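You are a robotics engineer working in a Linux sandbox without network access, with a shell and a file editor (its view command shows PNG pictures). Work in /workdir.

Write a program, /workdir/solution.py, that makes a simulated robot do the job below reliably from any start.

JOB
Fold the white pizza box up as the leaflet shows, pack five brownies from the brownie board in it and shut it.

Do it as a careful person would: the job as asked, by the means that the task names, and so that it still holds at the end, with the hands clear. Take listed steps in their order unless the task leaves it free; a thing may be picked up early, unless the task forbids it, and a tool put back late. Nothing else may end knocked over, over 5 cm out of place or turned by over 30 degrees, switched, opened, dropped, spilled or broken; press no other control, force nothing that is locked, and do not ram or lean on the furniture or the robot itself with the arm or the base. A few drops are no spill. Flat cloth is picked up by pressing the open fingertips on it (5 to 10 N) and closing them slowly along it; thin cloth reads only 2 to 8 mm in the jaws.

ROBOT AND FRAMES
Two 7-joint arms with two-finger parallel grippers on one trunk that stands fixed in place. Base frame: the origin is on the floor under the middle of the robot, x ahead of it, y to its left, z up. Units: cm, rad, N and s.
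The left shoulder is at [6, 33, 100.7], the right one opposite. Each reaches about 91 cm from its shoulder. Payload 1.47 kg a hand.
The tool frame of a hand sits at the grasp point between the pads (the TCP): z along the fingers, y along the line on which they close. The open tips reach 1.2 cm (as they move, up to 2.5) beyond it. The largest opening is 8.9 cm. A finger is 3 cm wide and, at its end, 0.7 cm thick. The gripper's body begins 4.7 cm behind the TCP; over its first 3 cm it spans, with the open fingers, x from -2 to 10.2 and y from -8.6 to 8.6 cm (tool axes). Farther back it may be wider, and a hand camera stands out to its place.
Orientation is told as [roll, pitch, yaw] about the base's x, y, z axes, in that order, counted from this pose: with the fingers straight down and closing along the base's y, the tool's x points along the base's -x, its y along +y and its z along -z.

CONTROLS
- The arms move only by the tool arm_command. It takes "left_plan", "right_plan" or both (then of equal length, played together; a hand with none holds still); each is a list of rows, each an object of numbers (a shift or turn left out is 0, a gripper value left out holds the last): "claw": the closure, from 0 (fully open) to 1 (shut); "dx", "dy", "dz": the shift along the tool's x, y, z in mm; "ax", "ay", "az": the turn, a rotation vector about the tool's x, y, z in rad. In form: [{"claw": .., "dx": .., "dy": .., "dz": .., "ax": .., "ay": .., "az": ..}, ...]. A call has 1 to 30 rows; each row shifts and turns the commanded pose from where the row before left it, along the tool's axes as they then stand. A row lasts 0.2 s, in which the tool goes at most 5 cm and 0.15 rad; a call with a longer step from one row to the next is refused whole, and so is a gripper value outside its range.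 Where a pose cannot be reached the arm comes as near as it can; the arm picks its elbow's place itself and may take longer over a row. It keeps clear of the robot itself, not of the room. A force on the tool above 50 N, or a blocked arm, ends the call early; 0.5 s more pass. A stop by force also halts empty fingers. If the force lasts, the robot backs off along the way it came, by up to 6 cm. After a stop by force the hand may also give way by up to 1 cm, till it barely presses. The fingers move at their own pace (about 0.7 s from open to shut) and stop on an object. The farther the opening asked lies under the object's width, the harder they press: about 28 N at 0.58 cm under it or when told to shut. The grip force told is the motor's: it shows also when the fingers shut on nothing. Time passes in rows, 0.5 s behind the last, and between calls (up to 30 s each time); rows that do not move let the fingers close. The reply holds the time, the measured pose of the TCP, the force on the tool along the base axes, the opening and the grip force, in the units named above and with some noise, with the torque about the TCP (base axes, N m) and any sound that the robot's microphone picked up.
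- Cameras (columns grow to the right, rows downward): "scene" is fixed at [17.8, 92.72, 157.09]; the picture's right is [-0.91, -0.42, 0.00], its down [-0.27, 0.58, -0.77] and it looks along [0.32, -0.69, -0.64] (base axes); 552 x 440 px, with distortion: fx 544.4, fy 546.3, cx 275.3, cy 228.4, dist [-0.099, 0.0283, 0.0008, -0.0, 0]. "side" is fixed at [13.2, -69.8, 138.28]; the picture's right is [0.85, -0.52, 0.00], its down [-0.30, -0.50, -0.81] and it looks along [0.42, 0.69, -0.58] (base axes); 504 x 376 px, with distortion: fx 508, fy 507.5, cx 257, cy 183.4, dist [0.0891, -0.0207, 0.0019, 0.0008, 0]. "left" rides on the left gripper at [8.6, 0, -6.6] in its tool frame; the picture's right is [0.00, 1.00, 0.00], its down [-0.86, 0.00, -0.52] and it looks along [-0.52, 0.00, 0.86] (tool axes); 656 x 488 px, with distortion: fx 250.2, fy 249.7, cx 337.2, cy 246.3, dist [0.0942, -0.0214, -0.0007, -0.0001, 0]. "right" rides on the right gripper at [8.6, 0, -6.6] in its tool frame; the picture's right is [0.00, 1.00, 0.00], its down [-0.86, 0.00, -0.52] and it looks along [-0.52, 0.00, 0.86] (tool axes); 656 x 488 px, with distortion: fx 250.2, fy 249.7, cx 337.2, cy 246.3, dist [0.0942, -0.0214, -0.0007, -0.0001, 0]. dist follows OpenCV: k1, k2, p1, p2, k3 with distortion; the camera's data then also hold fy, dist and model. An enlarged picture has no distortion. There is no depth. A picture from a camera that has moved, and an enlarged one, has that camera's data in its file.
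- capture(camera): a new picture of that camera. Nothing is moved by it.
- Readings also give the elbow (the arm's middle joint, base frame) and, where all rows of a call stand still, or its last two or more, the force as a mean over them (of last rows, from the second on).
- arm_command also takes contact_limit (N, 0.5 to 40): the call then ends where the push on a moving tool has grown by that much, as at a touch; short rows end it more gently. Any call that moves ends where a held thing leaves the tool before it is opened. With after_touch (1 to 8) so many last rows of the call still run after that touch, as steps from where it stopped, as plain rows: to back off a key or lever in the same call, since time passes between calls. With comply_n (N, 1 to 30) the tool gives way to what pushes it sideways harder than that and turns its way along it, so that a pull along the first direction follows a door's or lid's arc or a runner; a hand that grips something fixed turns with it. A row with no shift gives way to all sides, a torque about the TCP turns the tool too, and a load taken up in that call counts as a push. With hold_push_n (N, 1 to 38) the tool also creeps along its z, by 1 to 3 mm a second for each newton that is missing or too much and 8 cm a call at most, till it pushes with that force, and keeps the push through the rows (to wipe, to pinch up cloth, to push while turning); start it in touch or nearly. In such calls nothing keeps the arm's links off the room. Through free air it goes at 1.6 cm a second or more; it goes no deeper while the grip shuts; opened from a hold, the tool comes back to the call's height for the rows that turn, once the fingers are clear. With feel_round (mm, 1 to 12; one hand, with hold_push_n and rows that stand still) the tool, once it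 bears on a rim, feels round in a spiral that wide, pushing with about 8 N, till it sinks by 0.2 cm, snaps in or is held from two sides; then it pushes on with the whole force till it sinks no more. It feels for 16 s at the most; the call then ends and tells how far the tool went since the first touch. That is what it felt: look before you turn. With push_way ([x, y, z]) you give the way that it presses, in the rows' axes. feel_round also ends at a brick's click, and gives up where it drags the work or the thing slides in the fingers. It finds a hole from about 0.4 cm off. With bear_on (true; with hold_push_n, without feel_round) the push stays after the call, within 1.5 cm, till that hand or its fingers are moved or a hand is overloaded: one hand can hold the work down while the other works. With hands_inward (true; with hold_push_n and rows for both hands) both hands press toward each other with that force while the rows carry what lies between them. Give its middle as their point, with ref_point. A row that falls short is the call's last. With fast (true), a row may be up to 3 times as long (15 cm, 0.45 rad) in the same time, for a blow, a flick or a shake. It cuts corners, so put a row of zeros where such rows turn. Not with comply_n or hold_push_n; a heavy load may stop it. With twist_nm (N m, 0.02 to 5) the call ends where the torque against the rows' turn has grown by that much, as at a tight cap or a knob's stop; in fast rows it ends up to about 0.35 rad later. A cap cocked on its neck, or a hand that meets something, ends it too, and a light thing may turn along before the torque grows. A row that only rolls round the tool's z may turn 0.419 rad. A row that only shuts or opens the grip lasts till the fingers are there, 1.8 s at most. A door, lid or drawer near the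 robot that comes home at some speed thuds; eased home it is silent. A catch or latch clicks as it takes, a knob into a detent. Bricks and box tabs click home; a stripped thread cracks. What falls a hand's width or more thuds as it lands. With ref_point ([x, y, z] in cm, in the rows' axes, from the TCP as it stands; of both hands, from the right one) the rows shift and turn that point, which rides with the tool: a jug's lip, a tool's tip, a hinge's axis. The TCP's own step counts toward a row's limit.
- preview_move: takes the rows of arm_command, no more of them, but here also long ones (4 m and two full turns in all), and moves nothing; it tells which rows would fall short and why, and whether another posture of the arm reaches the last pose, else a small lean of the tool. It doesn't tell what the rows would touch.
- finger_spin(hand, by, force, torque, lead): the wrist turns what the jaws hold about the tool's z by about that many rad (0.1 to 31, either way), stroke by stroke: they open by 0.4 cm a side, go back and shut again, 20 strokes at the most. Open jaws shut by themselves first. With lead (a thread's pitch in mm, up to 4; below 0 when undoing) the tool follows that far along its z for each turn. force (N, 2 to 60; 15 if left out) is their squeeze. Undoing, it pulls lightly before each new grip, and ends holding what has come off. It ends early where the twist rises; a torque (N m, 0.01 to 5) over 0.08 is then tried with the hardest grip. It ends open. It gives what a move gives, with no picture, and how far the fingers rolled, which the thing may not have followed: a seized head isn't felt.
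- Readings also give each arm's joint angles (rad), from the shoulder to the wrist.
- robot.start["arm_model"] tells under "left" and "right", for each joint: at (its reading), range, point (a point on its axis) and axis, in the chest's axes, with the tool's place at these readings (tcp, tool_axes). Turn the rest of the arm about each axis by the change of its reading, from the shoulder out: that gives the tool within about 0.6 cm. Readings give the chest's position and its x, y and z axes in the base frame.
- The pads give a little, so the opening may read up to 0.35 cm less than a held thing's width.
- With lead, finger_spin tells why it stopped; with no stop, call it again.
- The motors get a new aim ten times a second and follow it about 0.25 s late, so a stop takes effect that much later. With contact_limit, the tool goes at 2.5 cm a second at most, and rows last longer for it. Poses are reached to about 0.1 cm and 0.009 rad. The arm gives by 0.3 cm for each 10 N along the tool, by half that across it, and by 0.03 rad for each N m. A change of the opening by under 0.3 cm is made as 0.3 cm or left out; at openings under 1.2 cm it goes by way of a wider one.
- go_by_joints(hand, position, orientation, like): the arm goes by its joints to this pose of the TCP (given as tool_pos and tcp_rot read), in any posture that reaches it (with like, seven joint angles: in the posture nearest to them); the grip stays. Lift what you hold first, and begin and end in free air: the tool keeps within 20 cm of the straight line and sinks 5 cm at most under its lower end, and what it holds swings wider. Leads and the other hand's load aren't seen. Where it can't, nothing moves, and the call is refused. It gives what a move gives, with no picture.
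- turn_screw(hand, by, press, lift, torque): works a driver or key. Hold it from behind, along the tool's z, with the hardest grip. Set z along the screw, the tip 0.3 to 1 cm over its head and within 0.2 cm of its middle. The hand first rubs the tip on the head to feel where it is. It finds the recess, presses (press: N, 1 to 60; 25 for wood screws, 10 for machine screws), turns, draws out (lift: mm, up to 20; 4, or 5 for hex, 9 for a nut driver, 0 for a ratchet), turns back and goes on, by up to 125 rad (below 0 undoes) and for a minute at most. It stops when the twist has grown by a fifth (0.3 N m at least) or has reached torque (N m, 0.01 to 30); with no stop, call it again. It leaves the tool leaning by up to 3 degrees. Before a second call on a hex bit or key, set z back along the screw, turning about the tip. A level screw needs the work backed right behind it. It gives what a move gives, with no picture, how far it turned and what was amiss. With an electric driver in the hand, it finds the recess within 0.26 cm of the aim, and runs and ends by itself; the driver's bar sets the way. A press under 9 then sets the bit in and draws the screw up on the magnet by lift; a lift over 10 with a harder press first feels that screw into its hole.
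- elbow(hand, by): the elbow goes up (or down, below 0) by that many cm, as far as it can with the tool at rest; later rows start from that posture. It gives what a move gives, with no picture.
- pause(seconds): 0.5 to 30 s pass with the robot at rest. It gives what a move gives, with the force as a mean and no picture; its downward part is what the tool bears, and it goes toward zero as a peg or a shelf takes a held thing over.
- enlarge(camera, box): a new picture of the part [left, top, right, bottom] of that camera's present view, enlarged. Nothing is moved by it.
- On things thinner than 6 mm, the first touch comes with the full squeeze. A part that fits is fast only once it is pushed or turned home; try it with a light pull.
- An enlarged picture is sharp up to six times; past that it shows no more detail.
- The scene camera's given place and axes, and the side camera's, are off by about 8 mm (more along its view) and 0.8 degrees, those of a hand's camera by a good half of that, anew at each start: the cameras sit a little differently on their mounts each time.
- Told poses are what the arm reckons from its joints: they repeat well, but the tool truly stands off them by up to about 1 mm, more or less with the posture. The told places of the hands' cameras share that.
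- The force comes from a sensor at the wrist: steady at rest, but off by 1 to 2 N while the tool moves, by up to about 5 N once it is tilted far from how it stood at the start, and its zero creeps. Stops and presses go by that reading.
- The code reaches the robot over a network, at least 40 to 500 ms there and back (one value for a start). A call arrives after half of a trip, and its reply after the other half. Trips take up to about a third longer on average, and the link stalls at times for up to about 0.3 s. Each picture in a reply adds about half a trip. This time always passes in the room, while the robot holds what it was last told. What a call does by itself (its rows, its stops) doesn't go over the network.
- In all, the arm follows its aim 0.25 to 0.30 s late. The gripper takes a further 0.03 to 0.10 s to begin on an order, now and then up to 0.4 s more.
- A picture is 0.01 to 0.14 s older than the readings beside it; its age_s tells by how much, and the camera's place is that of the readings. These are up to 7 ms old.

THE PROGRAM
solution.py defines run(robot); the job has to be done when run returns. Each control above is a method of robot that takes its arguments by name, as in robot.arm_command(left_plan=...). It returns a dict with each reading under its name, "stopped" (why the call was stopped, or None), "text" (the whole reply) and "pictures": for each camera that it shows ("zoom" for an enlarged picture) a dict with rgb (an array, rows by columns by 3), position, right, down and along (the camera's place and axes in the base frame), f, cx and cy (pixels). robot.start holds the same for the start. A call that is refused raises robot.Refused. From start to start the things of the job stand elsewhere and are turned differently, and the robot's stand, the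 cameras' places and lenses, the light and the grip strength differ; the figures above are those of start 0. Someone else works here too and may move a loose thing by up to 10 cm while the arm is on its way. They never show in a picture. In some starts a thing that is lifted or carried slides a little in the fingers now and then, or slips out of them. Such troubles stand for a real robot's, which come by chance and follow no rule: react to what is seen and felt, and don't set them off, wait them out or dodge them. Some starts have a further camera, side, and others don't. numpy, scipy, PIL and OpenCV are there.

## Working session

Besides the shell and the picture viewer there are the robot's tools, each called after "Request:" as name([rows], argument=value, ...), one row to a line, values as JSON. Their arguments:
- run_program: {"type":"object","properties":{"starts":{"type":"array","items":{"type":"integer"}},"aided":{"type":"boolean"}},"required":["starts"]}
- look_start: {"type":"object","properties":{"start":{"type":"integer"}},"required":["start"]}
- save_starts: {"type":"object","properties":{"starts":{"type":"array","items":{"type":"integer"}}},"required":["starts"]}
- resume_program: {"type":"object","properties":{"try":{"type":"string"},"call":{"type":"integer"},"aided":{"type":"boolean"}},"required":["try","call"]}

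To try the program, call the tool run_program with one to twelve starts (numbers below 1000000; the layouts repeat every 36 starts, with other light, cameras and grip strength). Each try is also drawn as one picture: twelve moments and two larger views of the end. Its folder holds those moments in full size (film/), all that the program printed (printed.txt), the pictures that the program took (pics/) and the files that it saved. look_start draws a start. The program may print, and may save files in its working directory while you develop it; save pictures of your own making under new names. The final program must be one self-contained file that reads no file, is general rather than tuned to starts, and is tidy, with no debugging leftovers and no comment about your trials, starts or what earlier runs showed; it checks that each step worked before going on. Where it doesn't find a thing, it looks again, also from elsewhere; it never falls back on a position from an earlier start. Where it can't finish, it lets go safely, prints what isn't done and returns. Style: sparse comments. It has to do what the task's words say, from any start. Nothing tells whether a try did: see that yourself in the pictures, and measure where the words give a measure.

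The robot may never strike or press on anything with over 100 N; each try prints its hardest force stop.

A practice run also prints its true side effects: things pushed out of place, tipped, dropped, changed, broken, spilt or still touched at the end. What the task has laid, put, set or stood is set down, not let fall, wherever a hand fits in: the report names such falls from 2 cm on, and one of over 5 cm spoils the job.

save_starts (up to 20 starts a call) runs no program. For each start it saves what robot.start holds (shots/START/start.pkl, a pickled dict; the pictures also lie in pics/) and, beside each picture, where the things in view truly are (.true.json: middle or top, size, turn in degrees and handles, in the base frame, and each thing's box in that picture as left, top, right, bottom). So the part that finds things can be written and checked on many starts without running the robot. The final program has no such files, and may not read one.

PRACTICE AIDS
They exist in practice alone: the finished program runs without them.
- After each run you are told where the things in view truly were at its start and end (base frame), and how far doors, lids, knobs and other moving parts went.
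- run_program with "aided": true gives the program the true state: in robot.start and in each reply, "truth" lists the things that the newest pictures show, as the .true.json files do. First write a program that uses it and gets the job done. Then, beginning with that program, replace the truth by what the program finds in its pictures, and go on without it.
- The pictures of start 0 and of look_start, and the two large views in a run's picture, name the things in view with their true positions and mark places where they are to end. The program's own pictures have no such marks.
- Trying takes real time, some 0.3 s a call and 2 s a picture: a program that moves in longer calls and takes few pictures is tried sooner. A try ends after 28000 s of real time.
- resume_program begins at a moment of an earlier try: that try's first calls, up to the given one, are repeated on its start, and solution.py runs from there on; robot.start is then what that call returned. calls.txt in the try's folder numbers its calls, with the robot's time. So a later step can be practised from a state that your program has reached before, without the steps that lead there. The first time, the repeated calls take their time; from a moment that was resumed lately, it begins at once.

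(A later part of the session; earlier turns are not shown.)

View /workdir/v/scene0.png

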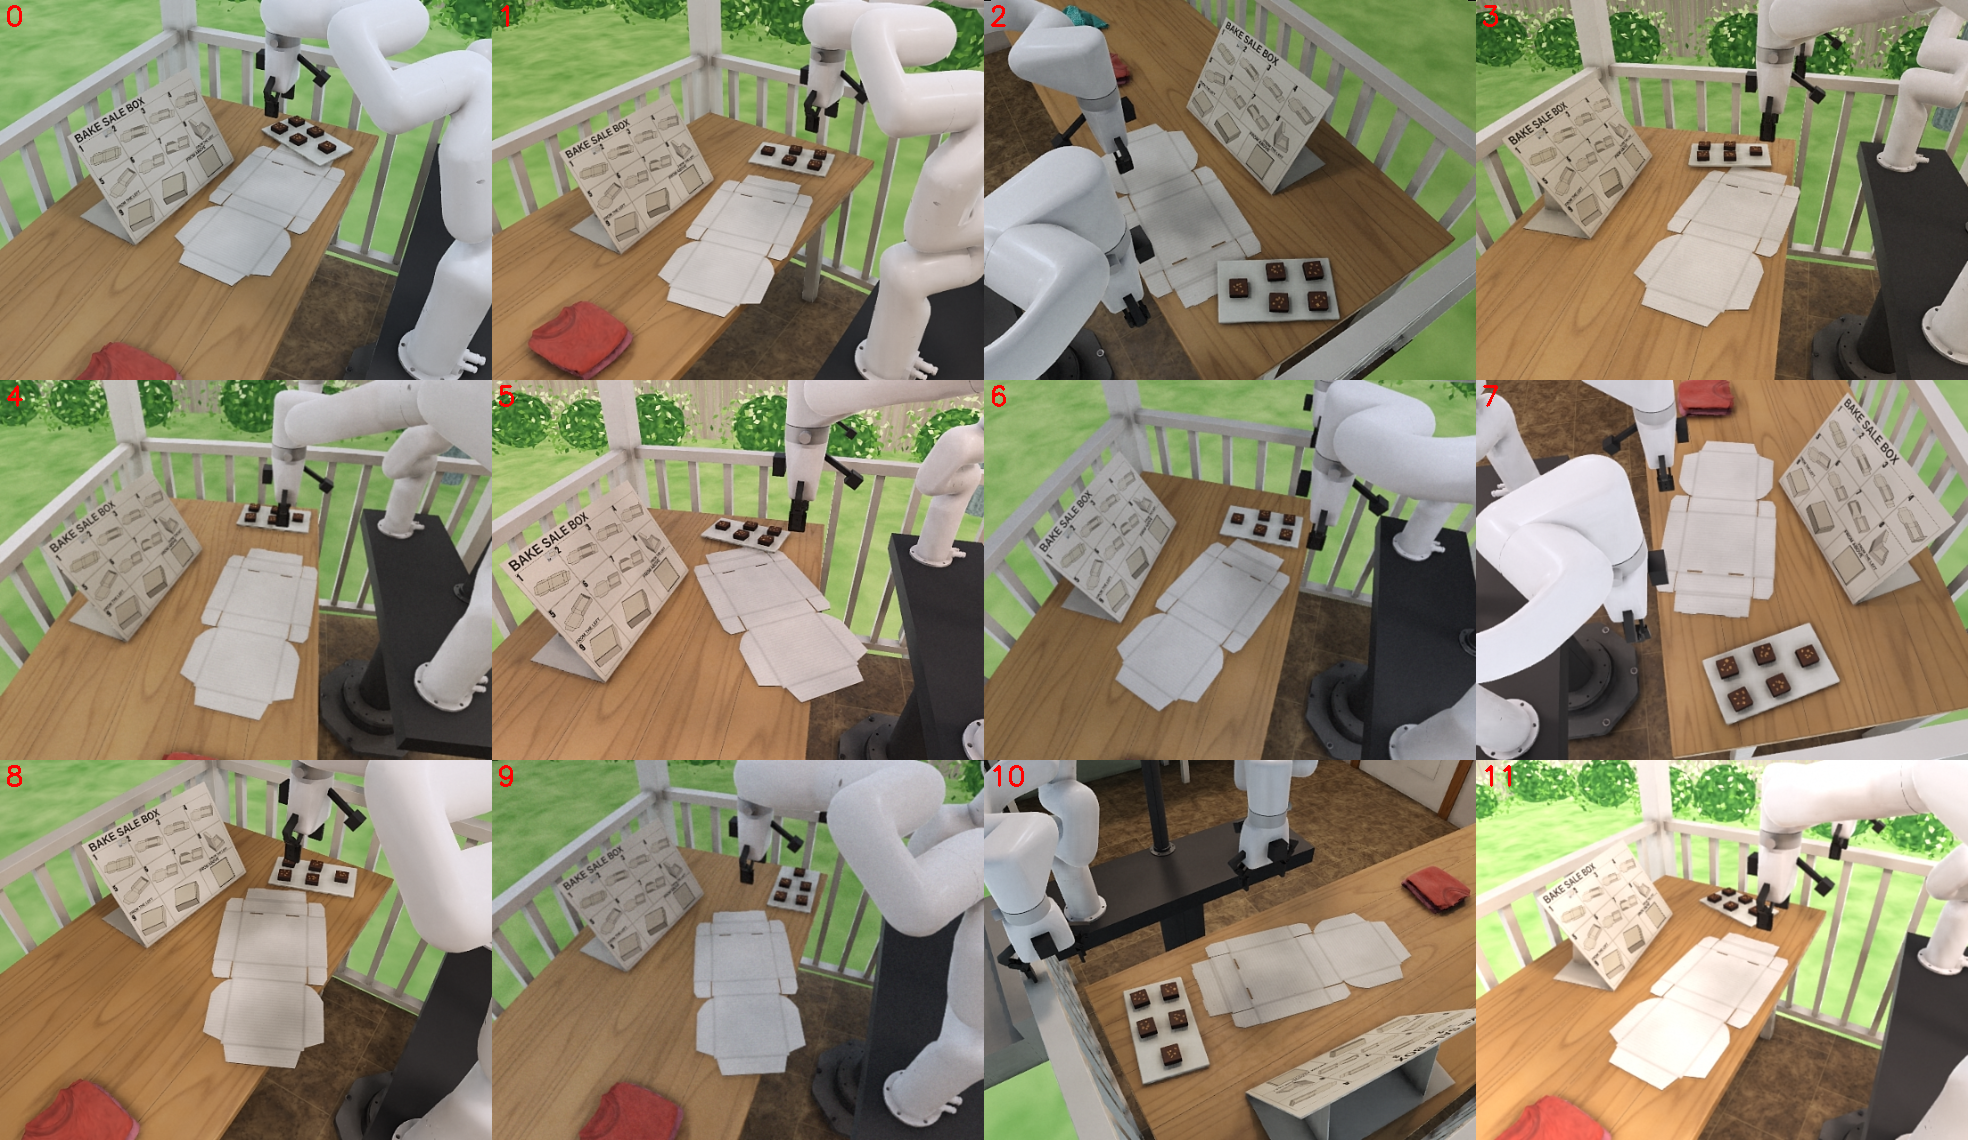

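View /workdir/v/left0.png

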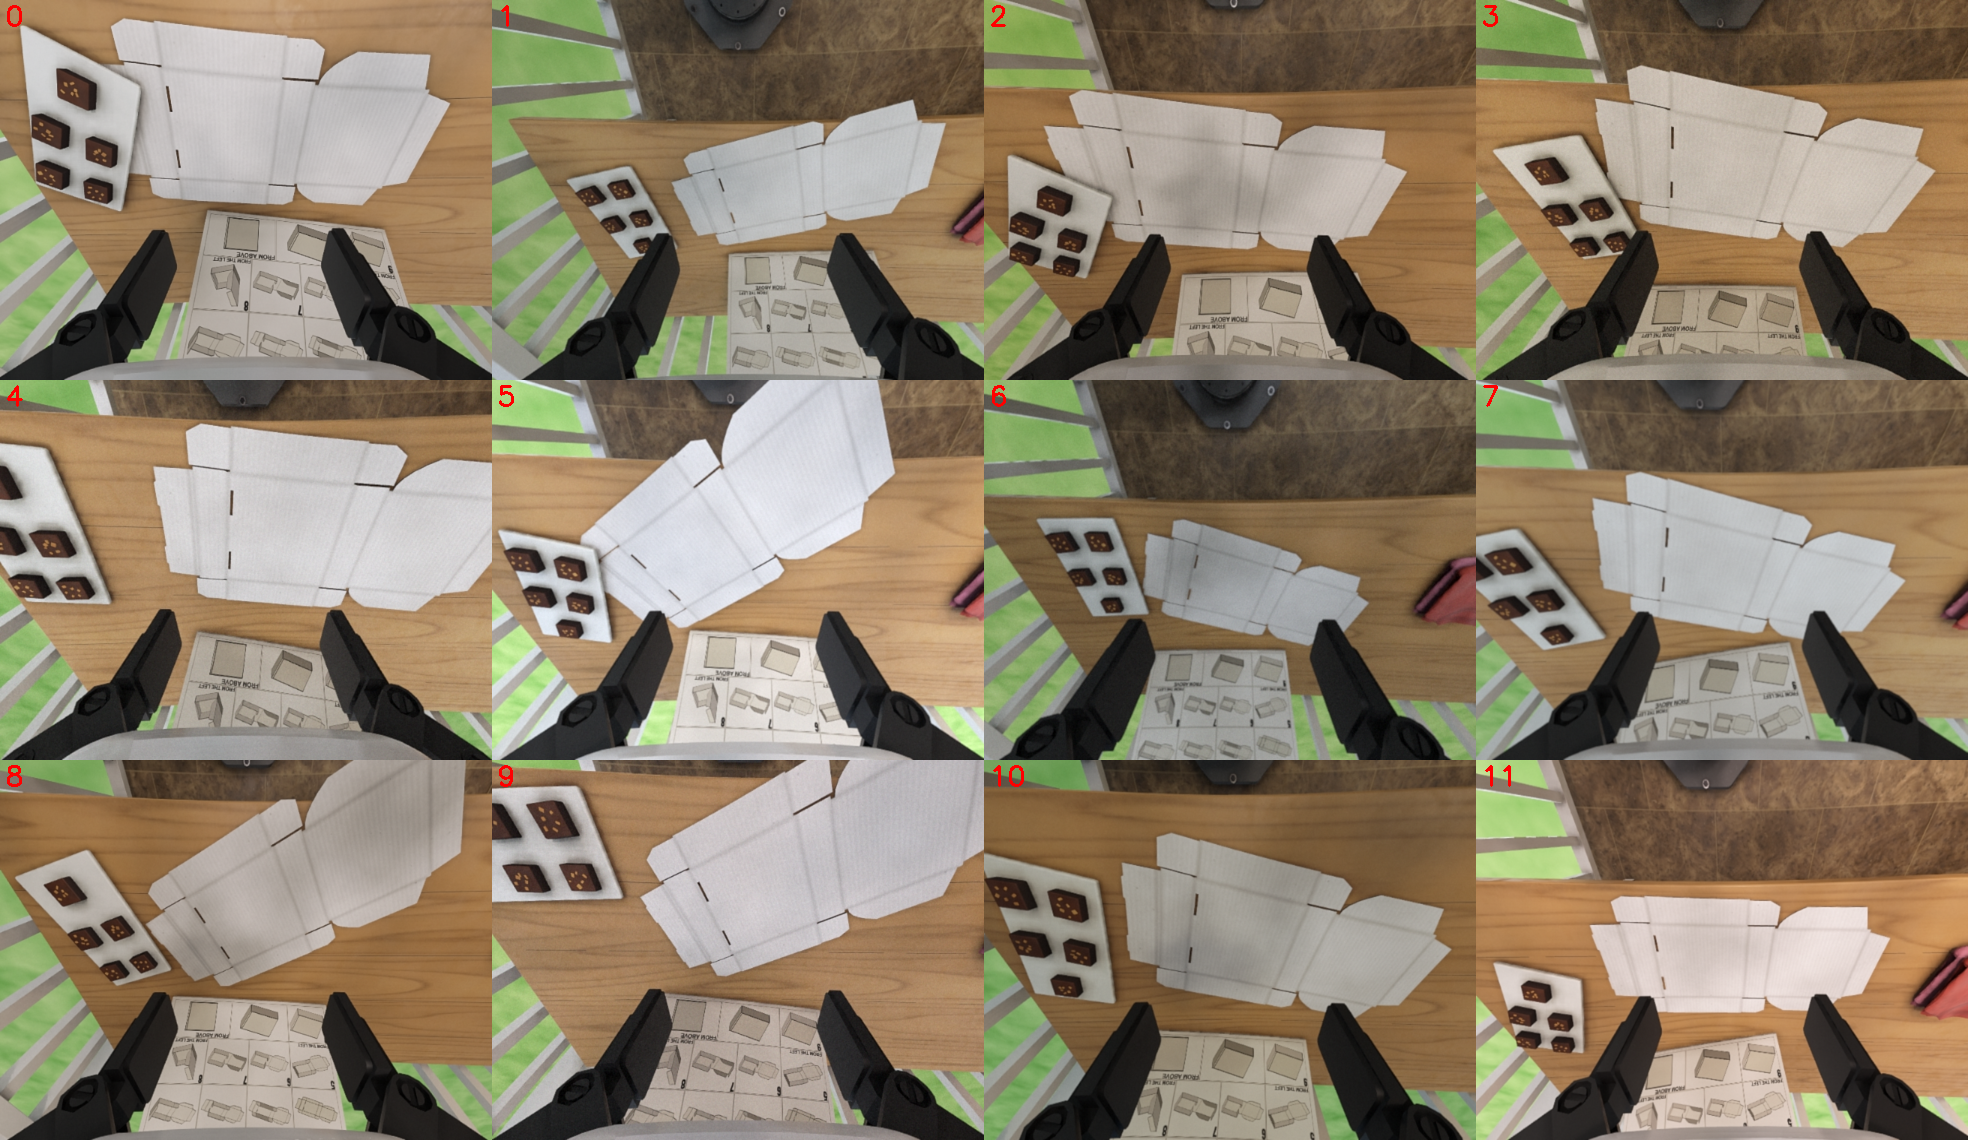

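View /workdir/v/left1.png

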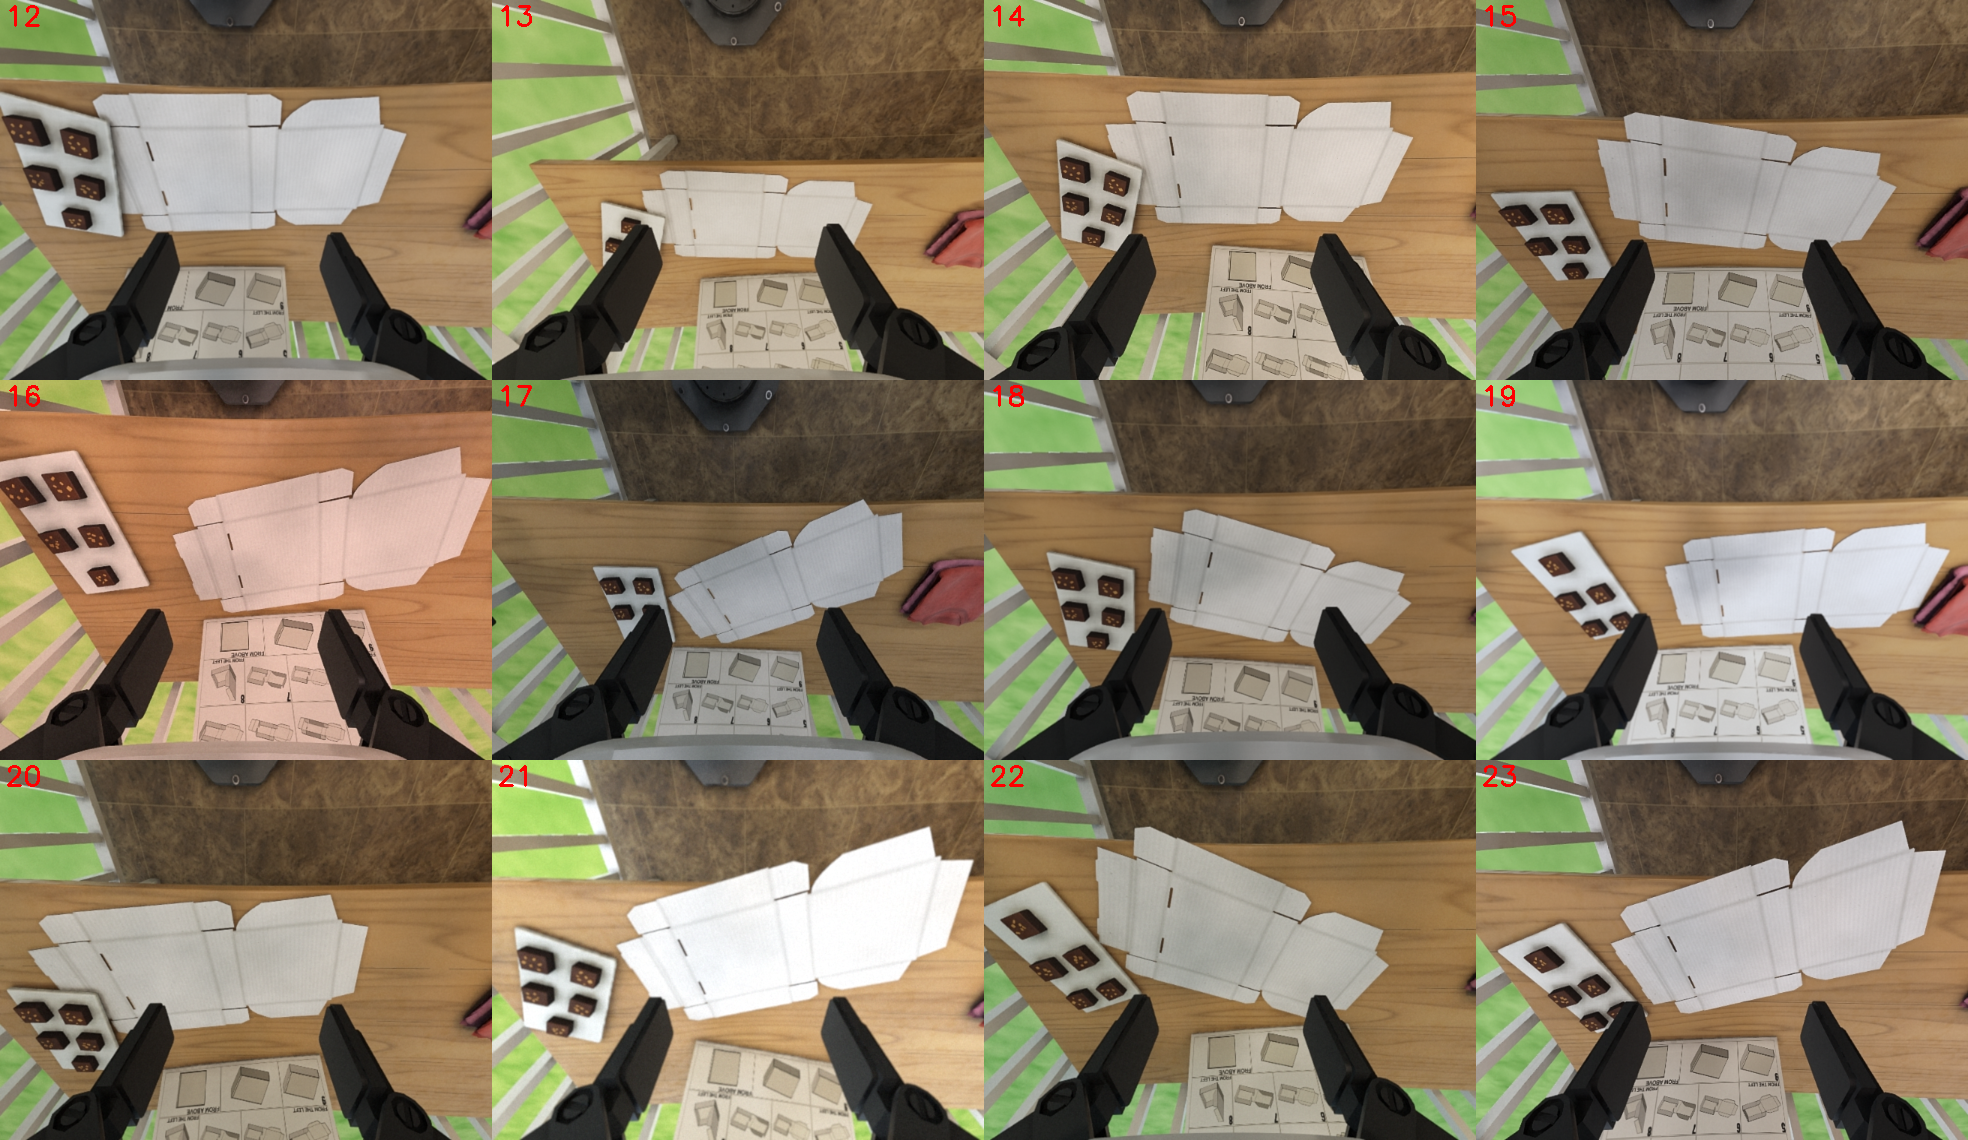

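View /workdir/v/left2.png

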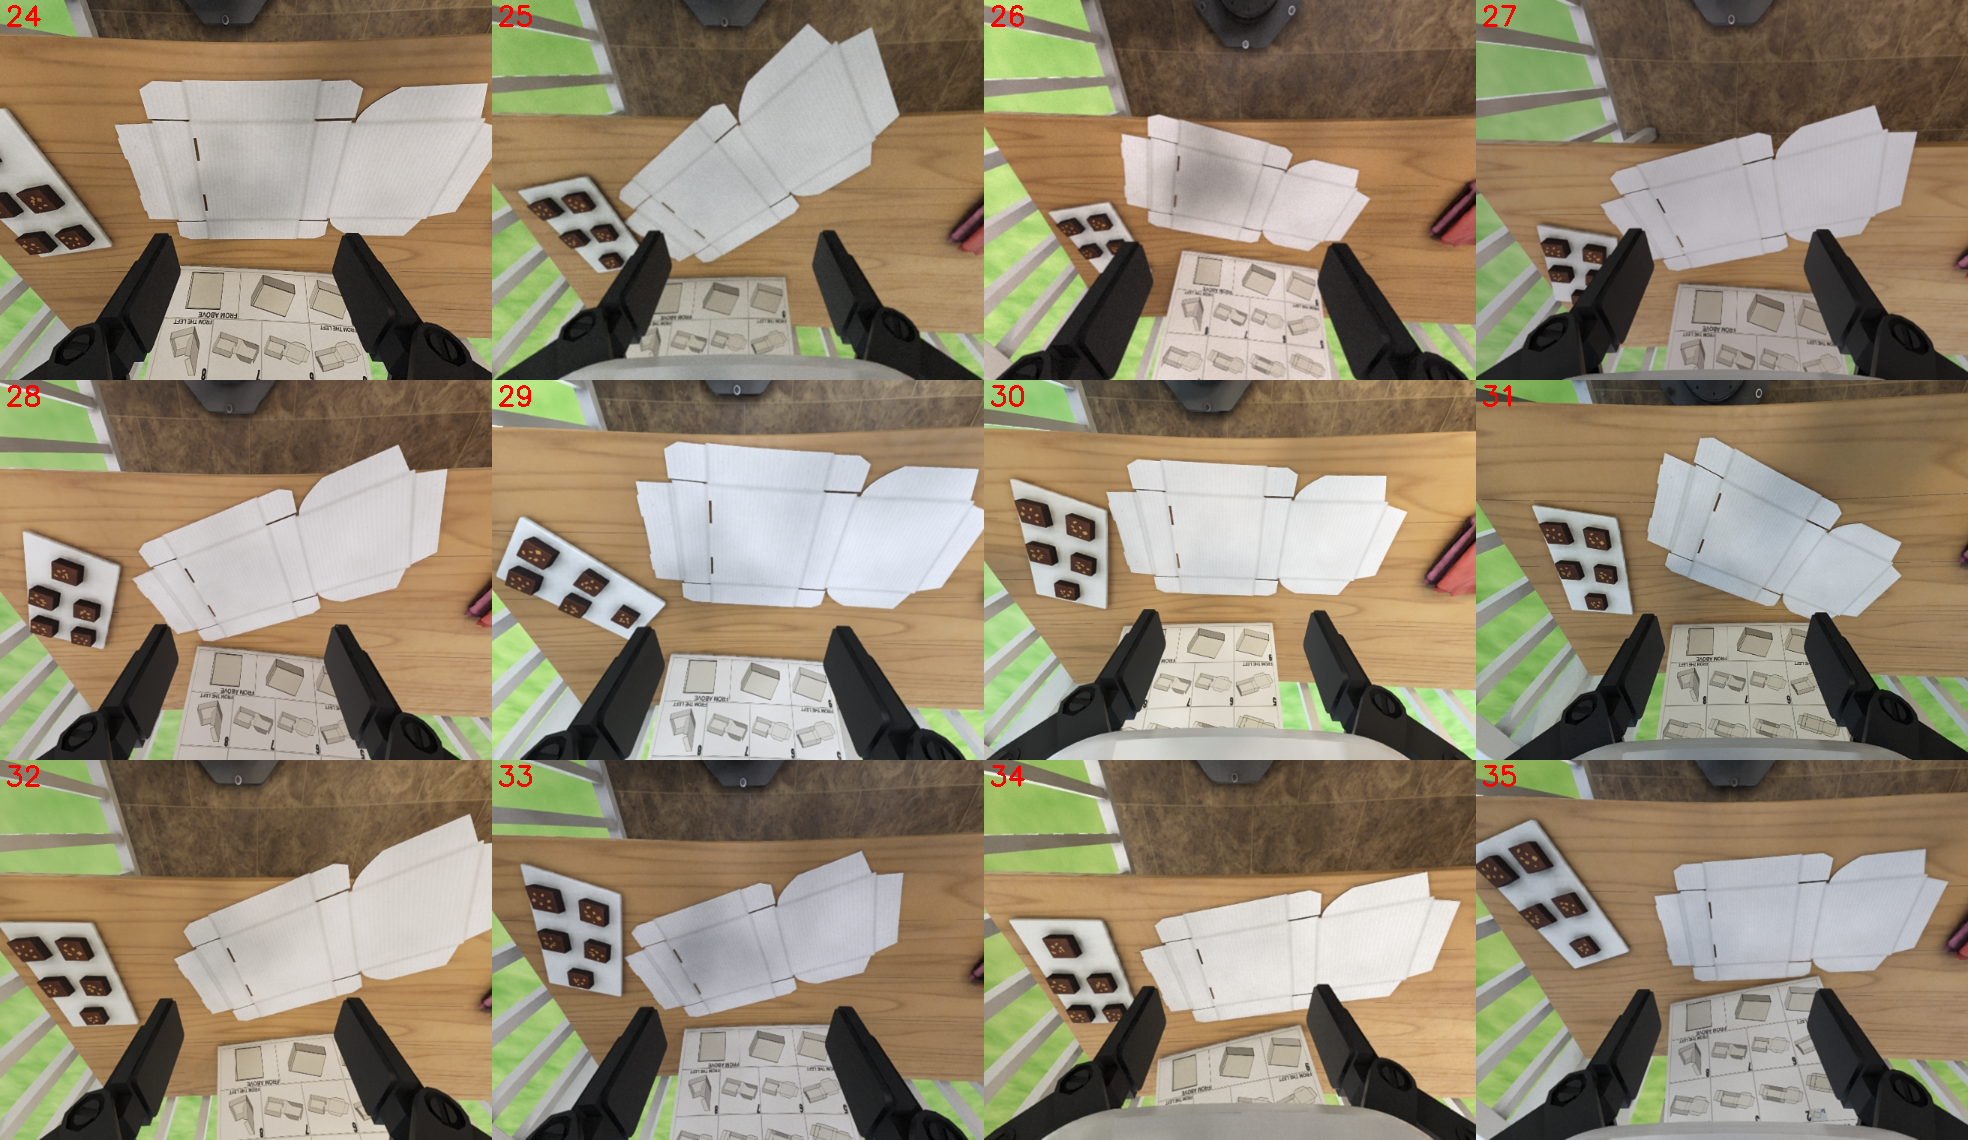

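```bash
cd /workdir; cat > lib.py <<'E'
import numpy as np, cv2
from scipy.spatial.transform import Rotation as Rot

R0 = np.diag([-1.0, 1.0, -1.0])
def rot_of(rpy): return Rot.from_euler('xyz', rpy).as_matrix() @ R0
def rpy_of(R): return Rot.from_matrix(R @ R0.T).as_euler('xyz')
def rx(a): return Rot.from_rotvec([a,0,0]).as_matrix()
def ry(a): return Rot.from_rotvec([0,a,0]).as_matrix()
def rz(a): return Rot.from_rotvec([0,0,a]).as_matrix()
def rows_to(p,R,p1,R1,step=4.0,turn=0.13):
    rv=Rot.from_matrix(R.T@R1).as_rotvec()
    n=int(max(1,np.ceil(np.linalg.norm(p1-p)/step),np.ceil(np.linalg.norm(rv)/turn)))
    rows=[]
    for i in range(n):
        Ri=R@Rot.from_rotvec(rv*i/n).as_matrix()
        d=Ri.T@(p1-p)/n*10
        rows.append(dict(dx=d[0],dy=d[1],dz=d[2],ax=rv[0]/n,ay=rv[1]/n,az=rv[2]/n))
    return [{k:float(v) for k,v in r.items()} for r in rows]
E
cat lib.py > solution.py; cat >> solution.py <<'E'
def run(robot):
    s=robot.start
    print([ (t['name'],t.get('centre')) for t in s.get('truth',[])])
    p=np.array(s['left_tool_pos']);R=rot_of(s['left_tcp_rot'])
    R1=ry(-0.45)@R0
    p1=np.array([58,0,100.])
    r=robot.arm_command(left_plan=rows_to(p,R,p1,R1))
    print(r['text'],list(r['pictures']))
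    r=robot.capture(camera='left')
    print(r['text'],list(r['pictures']))
    for b in ([130,40,340,200],[320,40,530,200],[130,160,340,330],[320,160,530,330]):
        r=robot.enlarge(camera='left',box=b)
    print(r['text'],{k:(v if k!='rgb' else v.shape) for k,v in r['pictures']['zoom'].items()})
    r=robot.enlarge(camera='scene',box=[60,60,280,290])
    r=robot.enlarge(camera='side',box=[220,20,430,190])
    print([a for a in dir(robot) if not a.startswith('_')])
E
```

```text
(no output)
```

Request:
run_program(starts=[0], aided=true)

```text
start 0: the program ran to its end; ended at 3 s after 8 calls; force stops 0; side effects: none; picture: runs/003_start0/film.png
truly, at the start (base frame, cm): white pizza box middle [52.9, -4.7, 74.2], turned -4.0 degrees; brownie middle [63.2, -29.9, 76.1], turned 69.0 degrees; white pizza box inside top [53.0, -4.6, 74.3], turned -4.0 degrees; brownie middle [52.3, -32.7, 76.1], turned 60.0 degrees; brownie middle [46.3, -25.8, 76.2], turned 64.0 degrees; brownie middle [59.9, -36.5, 76.0], turned 62.0 degrees; brownie middle [55.5, -26.2, 76.2], turned 67.0 degrees; white pizza box back wall middle [53.8, 7.4, 74.1], turned to 0.0 degrees (shut 90.0, open 0.0); white pizza box left side middle [41.3, -3.9, 74.2], turned to -0.0 degrees (shut 90.0, open 0.0); white pizza box left back ear middle [42.2, 8.2, 74.1], turned to 0.0 degrees (shut 90.0, open 0.0); white pizza box right side middle [64.6, -5.6, 74.2], turned to 0.0 degrees (shut 90.0, open 0.0); white pizza box right back ear middle [65.5, 6.5, 74.1], turned to 0.0 degrees (shut 90.0, open 0.0); brownie board middle [53.9, -29.4, 74.7], turned 64.0 degrees; white pizza box front wall middle [52.0, -16.9, 74.2], turned to 0.0 degrees (shut 90.0, open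 0.0); white pizza box lid middle [54.7, 19.1, 74.1], turned to 0.0 degrees (shut 90.0, open 0.0); white pizza box wall top middle [51.8, -19.8, 74.2], turned to -0.0 degrees (shut 90.0, open 0.0)
truly, at the end (base frame, cm): white pizza box middle [52.9, -4.7, 74.2], turned -4.0 degrees; brownie middle [63.2, -29.9, 76.1], turned 69.0 degrees; white pizza box inside top [53.0, -4.6, 74.3], turned -4.0 degrees; brownie middle [52.3, -32.7, 76.1], turned 60.0 degrees; brownie middle [46.3, -25.8, 76.2], turned 64.0 degrees; brownie middle [59.9, -36.5, 76.0], turned 62.0 degrees; brownie middle [55.5, -26.2, 76.2], turned 67.0 degrees; white pizza box back wall middle [53.8, 7.4, 74.1], turned to 0.0 degrees (shut 90.0, open 0.0); white pizza box right side middle [64.6, -5.6, 74.2], turned to 0.0 degrees (shut 90.0, open 0.0); white pizza box right back ear middle [65.5, 6.5, 74.1], turned to 0.0 degrees (shut 90.0, open 0.0); box leaflet middle [81.5, 9.6, 87.3], turned -98.0 degrees; white pizza box left side middle [41.3, -3.9, 74.2], turned to -0.0 degrees (shut 90.0, open 0.0); white pizza box left back ear middle [42.2, 8.2, 74.1], turned to 0.0 degrees (shut 90.0, open 0.0); white pizza box front wall middle [52.0, -16.9, 74.2], turned to 0.0 degrees (shut 90.0, open 0.0); white pizza box right front ear middle [63.7, -17.8, 74.2], turned to -0.0 degrees (shut 90.0, open 0.0); white pizza box lid middle [54.7, 19.1, 74.1], turned to 0.0 degrees (shut 90.0, open 0.0)
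truly, parts that move: white pizza box back wall turns from 90 (shut) to 0 (open) degrees: 0 at the start, 0 to 0 on the way, 0 at the end; white pizza box left side turns from 90 (shut) to 0 (open) degrees: -0 at the start, -0 to -0 on the way, -0 at the end; white pizza box left back ear turns from 90 (shut) to 0 (open) degrees: 0 at the start, 0 to 0 on the way, 0 at the end; white pizza box right side turns from 90 (shut) to 0 (open) degrees: 0 at the start, 0 to 0 on the way, 0 at the end; white pizza box right back ear turns from 90 (shut) to 0 (open) degrees: 0 at the start, 0 to 0 on the way, 0 at the end; white pizza box front wall turns from 90 (shut) to 0 (open) degrees: 0 at the start, 0 to 0 on the way, 0 at the end; white pizza box lid turns from 90 (shut) to 0 (open) degrees: 0 at the start, 0 to 0 on the way, 0 at the end; white pizza box wall top turns from 90 (shut) to 0 (open) degrees: -0 at the start, -0 to -0 on the way, -0 at the end
[('white pizza box', [52.9, -4.7, 74.2]), ('brownie', [63.2, -29.9, 76.1]), ('white pizza box inside', None), ('brownie', [52.3, -32.7, 76.1]), ('brownie', [46.3, -25.8, 76.2]), ('brownie', [59.9, -36.5, 76.0]), ('brownie', [55.5, -26.2, 76.2]), ('white pizza box back wall', [53.8, 7.4, 74.1]), ('white pizza box left side', [41.3, -3.9, 74.2]), ('white pizza box left back ear', [42.2, 8.2, 74.1]), ('white pizza box right side', [64.6, -5.6, 74.2]), ('white pizza box right back ear', [65.5, 6.5, 74.1]), ('brownie board', [53.9, -29.4, 74.7]), ('white pizza box front wall', [52.0, -16.9, 74.2]), ('white pizza box lid', [54.7, 19.1, 74.1]), ('white pizza box wall top', [51.8, -19.8, 74.2])]
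time: 1.5
left_tool_pos: [57.98, -0.06, 100.13]
left_tcp_rot: [-0.004, -0.447, 0.001]
left_force: [-0.7, -0.4, -0.1]
left_moment: [0.04, -0.11, 0.02]
left_width: 8.9
left_grip_force: 0.1
left_joint angles: [0.34, 0.236, 0.328, 1.789, -0.471, 0.813, -2.22]
left_elbow: [16.5, 27.49, 128.0]
right_tool_pos: [48.43, -43.9, 103.59]
right_tcp_rot: [0.0, 0.0, 0.0]
right_force: [0.1, 0.2, 0.1]
right_moment: [-0.03, 0.02, 0.0]
right_width: 8.9
right_grip_force: 0.1
right_joint angles: [-1.049, -0.19, 0.733, 1.991, 0.131, 1.295, 2.78]
right_elbow: [8.21, -29.79, 130.19]
left joints allow a turn about the tool's z of: [0.873, -5.411]
chest position: [0.0, 0.0, 100.71]
chest axes: [[1.0, 0.0, 0.0001], [0.0, 1.0, 0.0], [-0.0001, 0.0, 1.0]] []
taken ['left']
2.90 times; it has an f, cx and cy of its own {'position': array([ 4.7360e+01, -5.0000e-02,  1.0234e+02]), 'right': array([ 2.0e-04,  1.0e+00, -4.3e-03]), 'down': array([0.5502, 0.0035, 0.835 ]), 'along': array([ 0.835 , -0.0026, -0.5502]), 'f': 725.5, 'cx': 85.2, 'cy': 247.8, 'age_s': 0.032, 'rgb': (489, 656, 3)}
['Refused', 'start']
```

```bash
cd /workdir; ls runs/003_start0 runs/003_start0/*/; cat runs/003_start0/calls.txt; python3 - <<'E'
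import cv2,glob,numpy as np
fs=sorted(glob.glob('runs/003_start0/pics/*.png'))
ims=[cv2.imread(f) for f in fs if not f.split('/')[-1].startswith('000')]
print([i.shape for i in ims])
ims=[cv2.resize(i,(656,488)) for i in ims]
ims=[i[::-1,::-1] for i in ims[:5]]+ims[5:]
cv2.imwrite('v/a.png',np.vstack([np.hstack(ims[0:3]),np.hstack(ims[3:6])]))
E
```

```text
runs/003_start0:
calls.txt
film
film.png
pics
printed.txt
solution.py

runs/003_start0/film/:
00_0s.png
01_0s.png
02_0s.png
03_0s.png
04_0s.png
05_0s.png
06_3s.png
07_3s.png
08_3s.png
09_3s.png
10_3s.png
11_3s.png

runs/003_start0/pics/:
000_left.json
000_left.png
000_right.json
000_right.png
000_scene.json
000_scene.png
000_side.json
000_side.png
002_left.json
002_left.png
003_zoom.json
003_zoom.png
004_zoom.json
004_zoom.png
005_zoom.json
005_zoom.png
006_zoom.json
006_zoom.png
007_zoom.json
007_zoom.png
008_zoom.json
008_zoom.png
1 1.5 s arm_command
2 1.6 s capture
3 1.8 s enlarge
4 2.0 s enlarge
5 2.1 s enlarge
6 2.3 s enlarge
7 2.5 s enlarge
8 2.7 s enlarge
[(488, 656, 3), (489, 656, 3), (489, 656, 3), (489, 656, 3), (489, 656, 3), (443, 552, 3), (376, 504, 3)]
```

View /workdir/v/a.png

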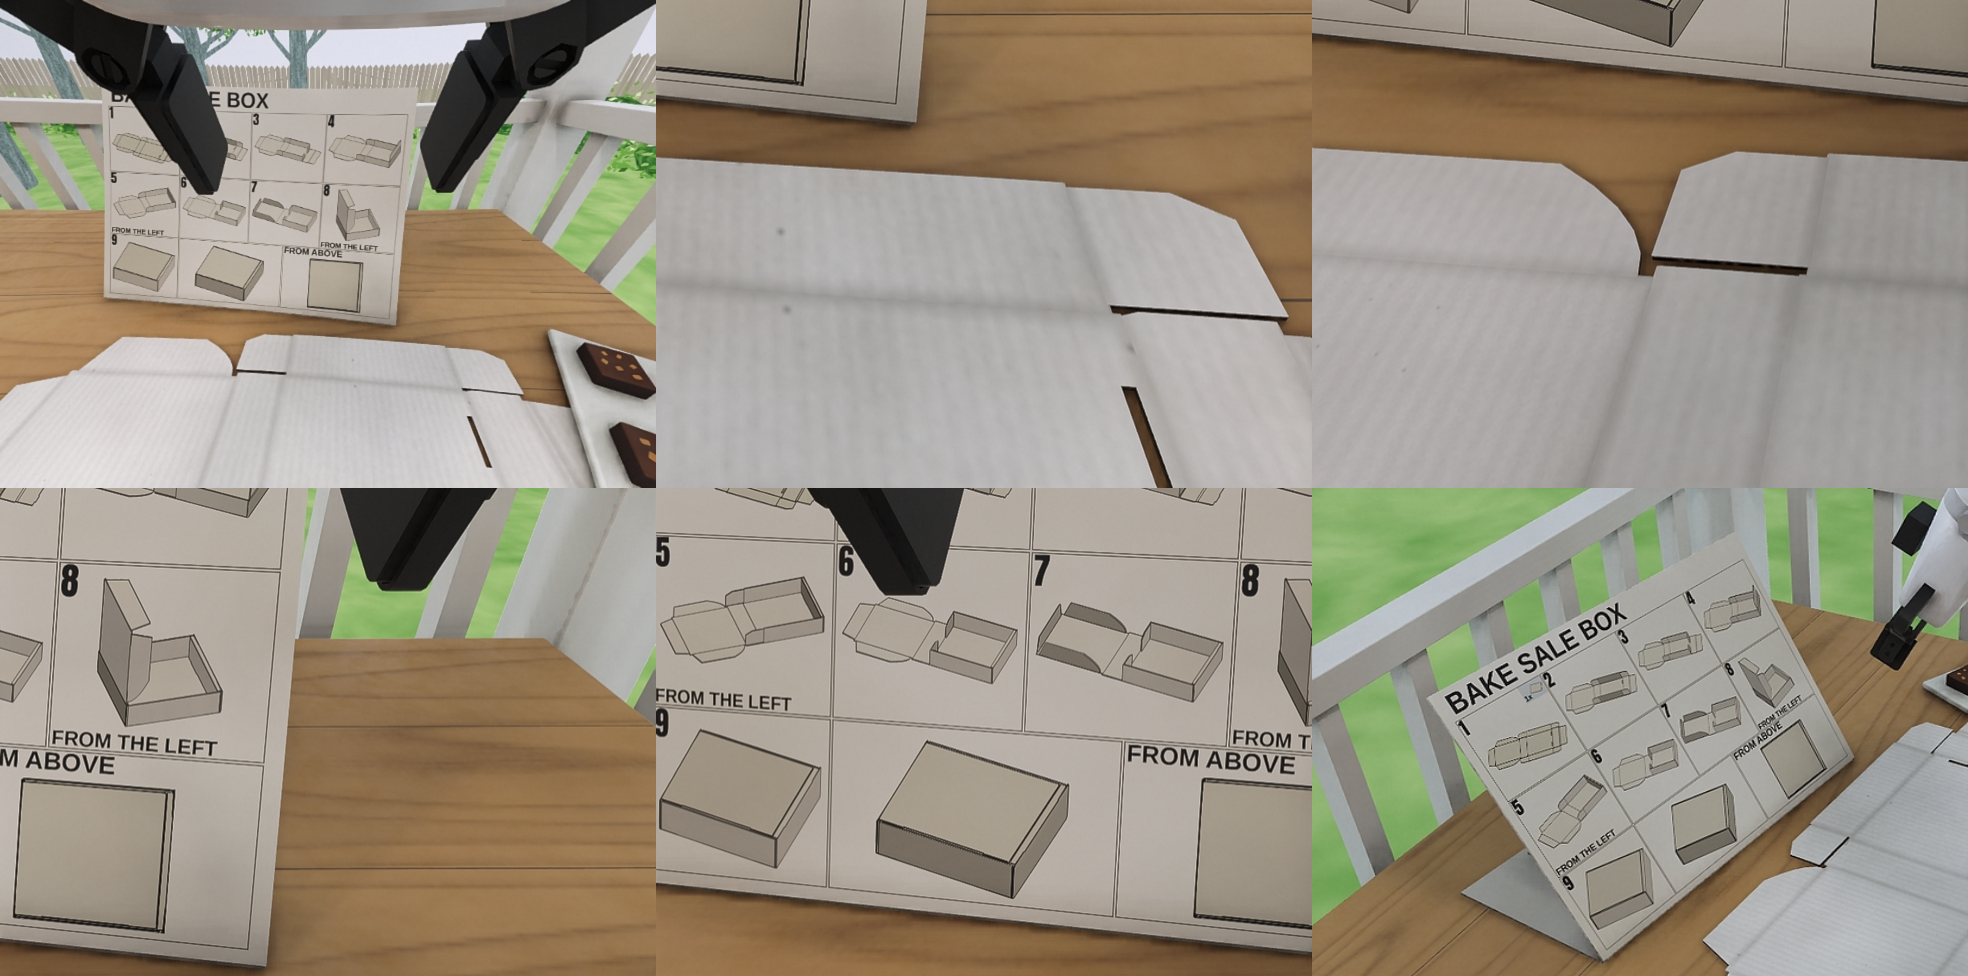

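```bash
cd /workdir; cat lib.py > solution.py; cat >> solution.py <<'E'
def proj(c,P):
    d=np.asarray(P,float)-c['position']
    x=d@c['right']/(d@c['along']);y=d@c['down']/(d@c['along'])
    return np.array([c['cx']+c['f']*x,c['cy']+c['f']*y])
def run(robot):
    s=robot.start
    p=np.array(s['left_tool_pos']);R=rot_of(s['left_tcp_rot'])
    R1=ry(-0.9)@R0
    p1=np.array([62,9,106.])
    r=robot.arm_command(left_plan=rows_to(p,R,p1,R1))
    r=robot.capture(camera='left')
    for b in ([200,150,340,255],[330,150,470,255],[200,70,340,175],[330,70,470,175]):
        r=robot.enlarge(camera='left',box=b)
    p,R=p1,R1
    R1=ry(0.54)@R0
    for y in (-12,4,24):
        p1=np.array([49,y,93.])
        r=robot.arm_command(left_plan=rows_to(p,R,p1,R1));p,R=p1,R1
        r=robot.capture(camera='left')
        print(r['pictures']['left']['position'],r['pictures']['left']['along'])
        for b in ([187,80,487,305],):
            r=robot.enlarge(camera='left',box=b)
E
```

```text
(no output)
```

Request:
run_program(starts=[24])

```text
start 24: the program ran to its end; ended at 11 s after 15 calls; force stops 0; side effects: none; picture: runs/004_start24/film.png
truly, at the start (base frame, cm): white pizza box middle [52.1, 10.0, 74.1], turned 0.0 degrees; brownie middle [64.8, -31.1, 75.9], turned 97.0 degrees; white pizza box inside top [52.1, 10.1, 74.3], turned 0.0 degrees; brownie middle [63.6, -23.8, 75.9], turned 105.0 degrees; brownie middle [56.5, -32.5, 75.9], turned 96.0 degrees; brownie middle [47.5, -30.3, 75.9], turned 100.0 degrees; brownie middle [55.2, -25.2, 75.9], turned 102.0 degrees; white pizza box left side middle [40.4, 9.9, 74.1], turned to 0.0 degrees (shut 90.0, open 0.0); white pizza box left back ear middle [40.4, 22.1, 74.1], turned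 to 0.0 degrees (shut 90.0, open 0.0); white pizza box left front ear middle [40.5, -2.3, 74.1], turned to -0.0 degrees (shut 90.0, open 0.0); white pizza box back wall middle [52.1, 22.2, 74.1], turned to -0.0 degrees (shut 90.0, open 0.0); white pizza box front wall middle [52.2, -2.3, 74.1], turned to -0.0 degrees (shut 90.0, open 0.0); white pizza box wall top middle [52.2, -5.1, 74.1], turned to -0.0 degrees (shut 90.0, open 0.0); white pizza box right side middle [63.8, 10.0, 74.1], turned to 0.0 degrees (shut 90.0, open 0.0); white pizza box inner wall middle [52.2, -8.0, 74.1], turned to 0.0 degrees (shut 90.0, open 0.0); white pizza box right back ear middle [63.8, 22.2, 74.1], turned to 0.0 degrees (shut 90.0, open 0.0)
truly, at the end (base frame, cm): white pizza box middle [52.1, 10.0, 74.1], turned 0.0 degrees; brownie middle [64.8, -31.1, 75.9], turned 97.0 degrees; white pizza box inside top [52.1, 10.1, 74.3], turned 0.0 degrees; brownie middle [63.6, -23.8, 75.9], turned 105.0 degrees; brownie middle [56.5, -32.5, 75.9], turned 96.0 degrees; brownie middle [47.5, -30.3, 75.9], turned 100.0 degrees; brownie middle [55.2, -25.2, 75.9], turned 102.0 degrees; white pizza box back wall middle [52.1, 22.2, 74.1], turned to -0.0 degrees (shut 90.0, open 0.0); white pizza box lid middle [52.1, 33.9, 74.1], turned to 0.0 degrees (shut 90.0, open 0.0); white pizza box left back ear middle [40.4, 22.1, 74.1], turned to 0.0 degrees (shut 90.0, open 0.0); white pizza box left lid wing middle [41.3, 34.2, 74.1], turned to 0.0 degrees (shut 90.0, open 0.0); white pizza box right back ear middle [63.8, 22.2, 74.1], turned to 0.0 degrees (shut 90.0, open 0.0); white pizza box right lid wing middle [62.8, 34.3, 74.1], turned to 0.0 degrees (shut 90.0, open 0.0); white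 pizza box left side middle [40.4, 9.9, 74.1], turned to 0.0 degrees (shut 90.0, open 0.0); white pizza box lid flap middle [52.0, 45.1, 74.1], turned to 0.0 degrees (shut 90.0, open 0.0); white pizza box right side middle [63.8, 10.0, 74.1], turned to 0.0 degrees (shut 90.0, open 0.0)
truly, parts that move: white pizza box left side turns from 90 (shut) to 0 (open) degrees: 0 at the start, 0 to 0 on the way, 0 at the end; white pizza box left back ear turns from 90 (shut) to 0 (open) degrees: 0 at the start, 0 to 0 on the way, 0 at the end; white pizza box left front ear turns from 90 (shut) to 0 (open) degrees: -0 at the start, -0 to -0 on the way, -0 at the end; white pizza box back wall turns from 90 (shut) to 0 (open) degrees: -0 at the start, -0 to -0 on the way, -0 at the end; white pizza box front wall turns from 90 (shut) to 0 (open) degrees: -0 at the start, -0 to -0 on the way, -0 at the end; white pizza box wall top turns from 90 (shut) to 0 (open) degrees: -0 at the start, -0 to -0 on the way, -0 at the end; white pizza box right side turns from 90 (shut) to 0 (open) degrees: 0 at the start, 0 to 0 on the way, 0 at the end; white pizza box inner wall turns from 90 (shut) to 0 (open) degrees: 0 at the start, 0 to 0 on the way, 0 at the end
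[ 44.88 -10.42 103.6 ] [ 0.1081 -0.0027 -0.9942]
[ 44.9    5.47 103.58] [ 0.1088 -0.0019 -0.9941]
[ 44.79  25.52 103.62] [ 0.1094 -0.0024 -0.994 ]
```

```bash
cd /workdir; python3 - <<'E'
import cv2,glob,numpy as np
fs=sorted(glob.glob('runs/004_start24/pics/*.png'))
print(fs)
ims=[cv2.imread(f) for f in fs if not f.split('/')[-1].startswith('000')]
ims=[cv2.resize(i,(656,488))[::-1,::-1] for i in ims]
cv2.imwrite('v/a.png',np.vstack([np.hstack([ims[2],ims[1],ims[0]]),np.hstack([ims[4],ims[3],ims[7]])]))
E
```

```text
['runs/004_start24/pics/000_left.png', 'runs/004_start24/pics/000_right.png', 'runs/004_start24/pics/000_scene.png', 'runs/004_start24/pics/000_side.png', 'runs/004_start24/pics/002_left.png', 'runs/004_start24/pics/003_zoom.png', 'runs/004_start24/pics/004_zoom.png', 'runs/004_start24/pics/005_zoom.png', 'runs/004_start24/pics/006_zoom.png', 'runs/004_start24/pics/009_left.png', 'runs/004_start24/pics/010_zoom.png', 'runs/004_start24/pics/012_left.png', 'runs/004_start24/pics/013_zoom.png', 'runs/004_start24/pics/016_left.png', 'runs/004_start24/pics/017_zoom.png']
```

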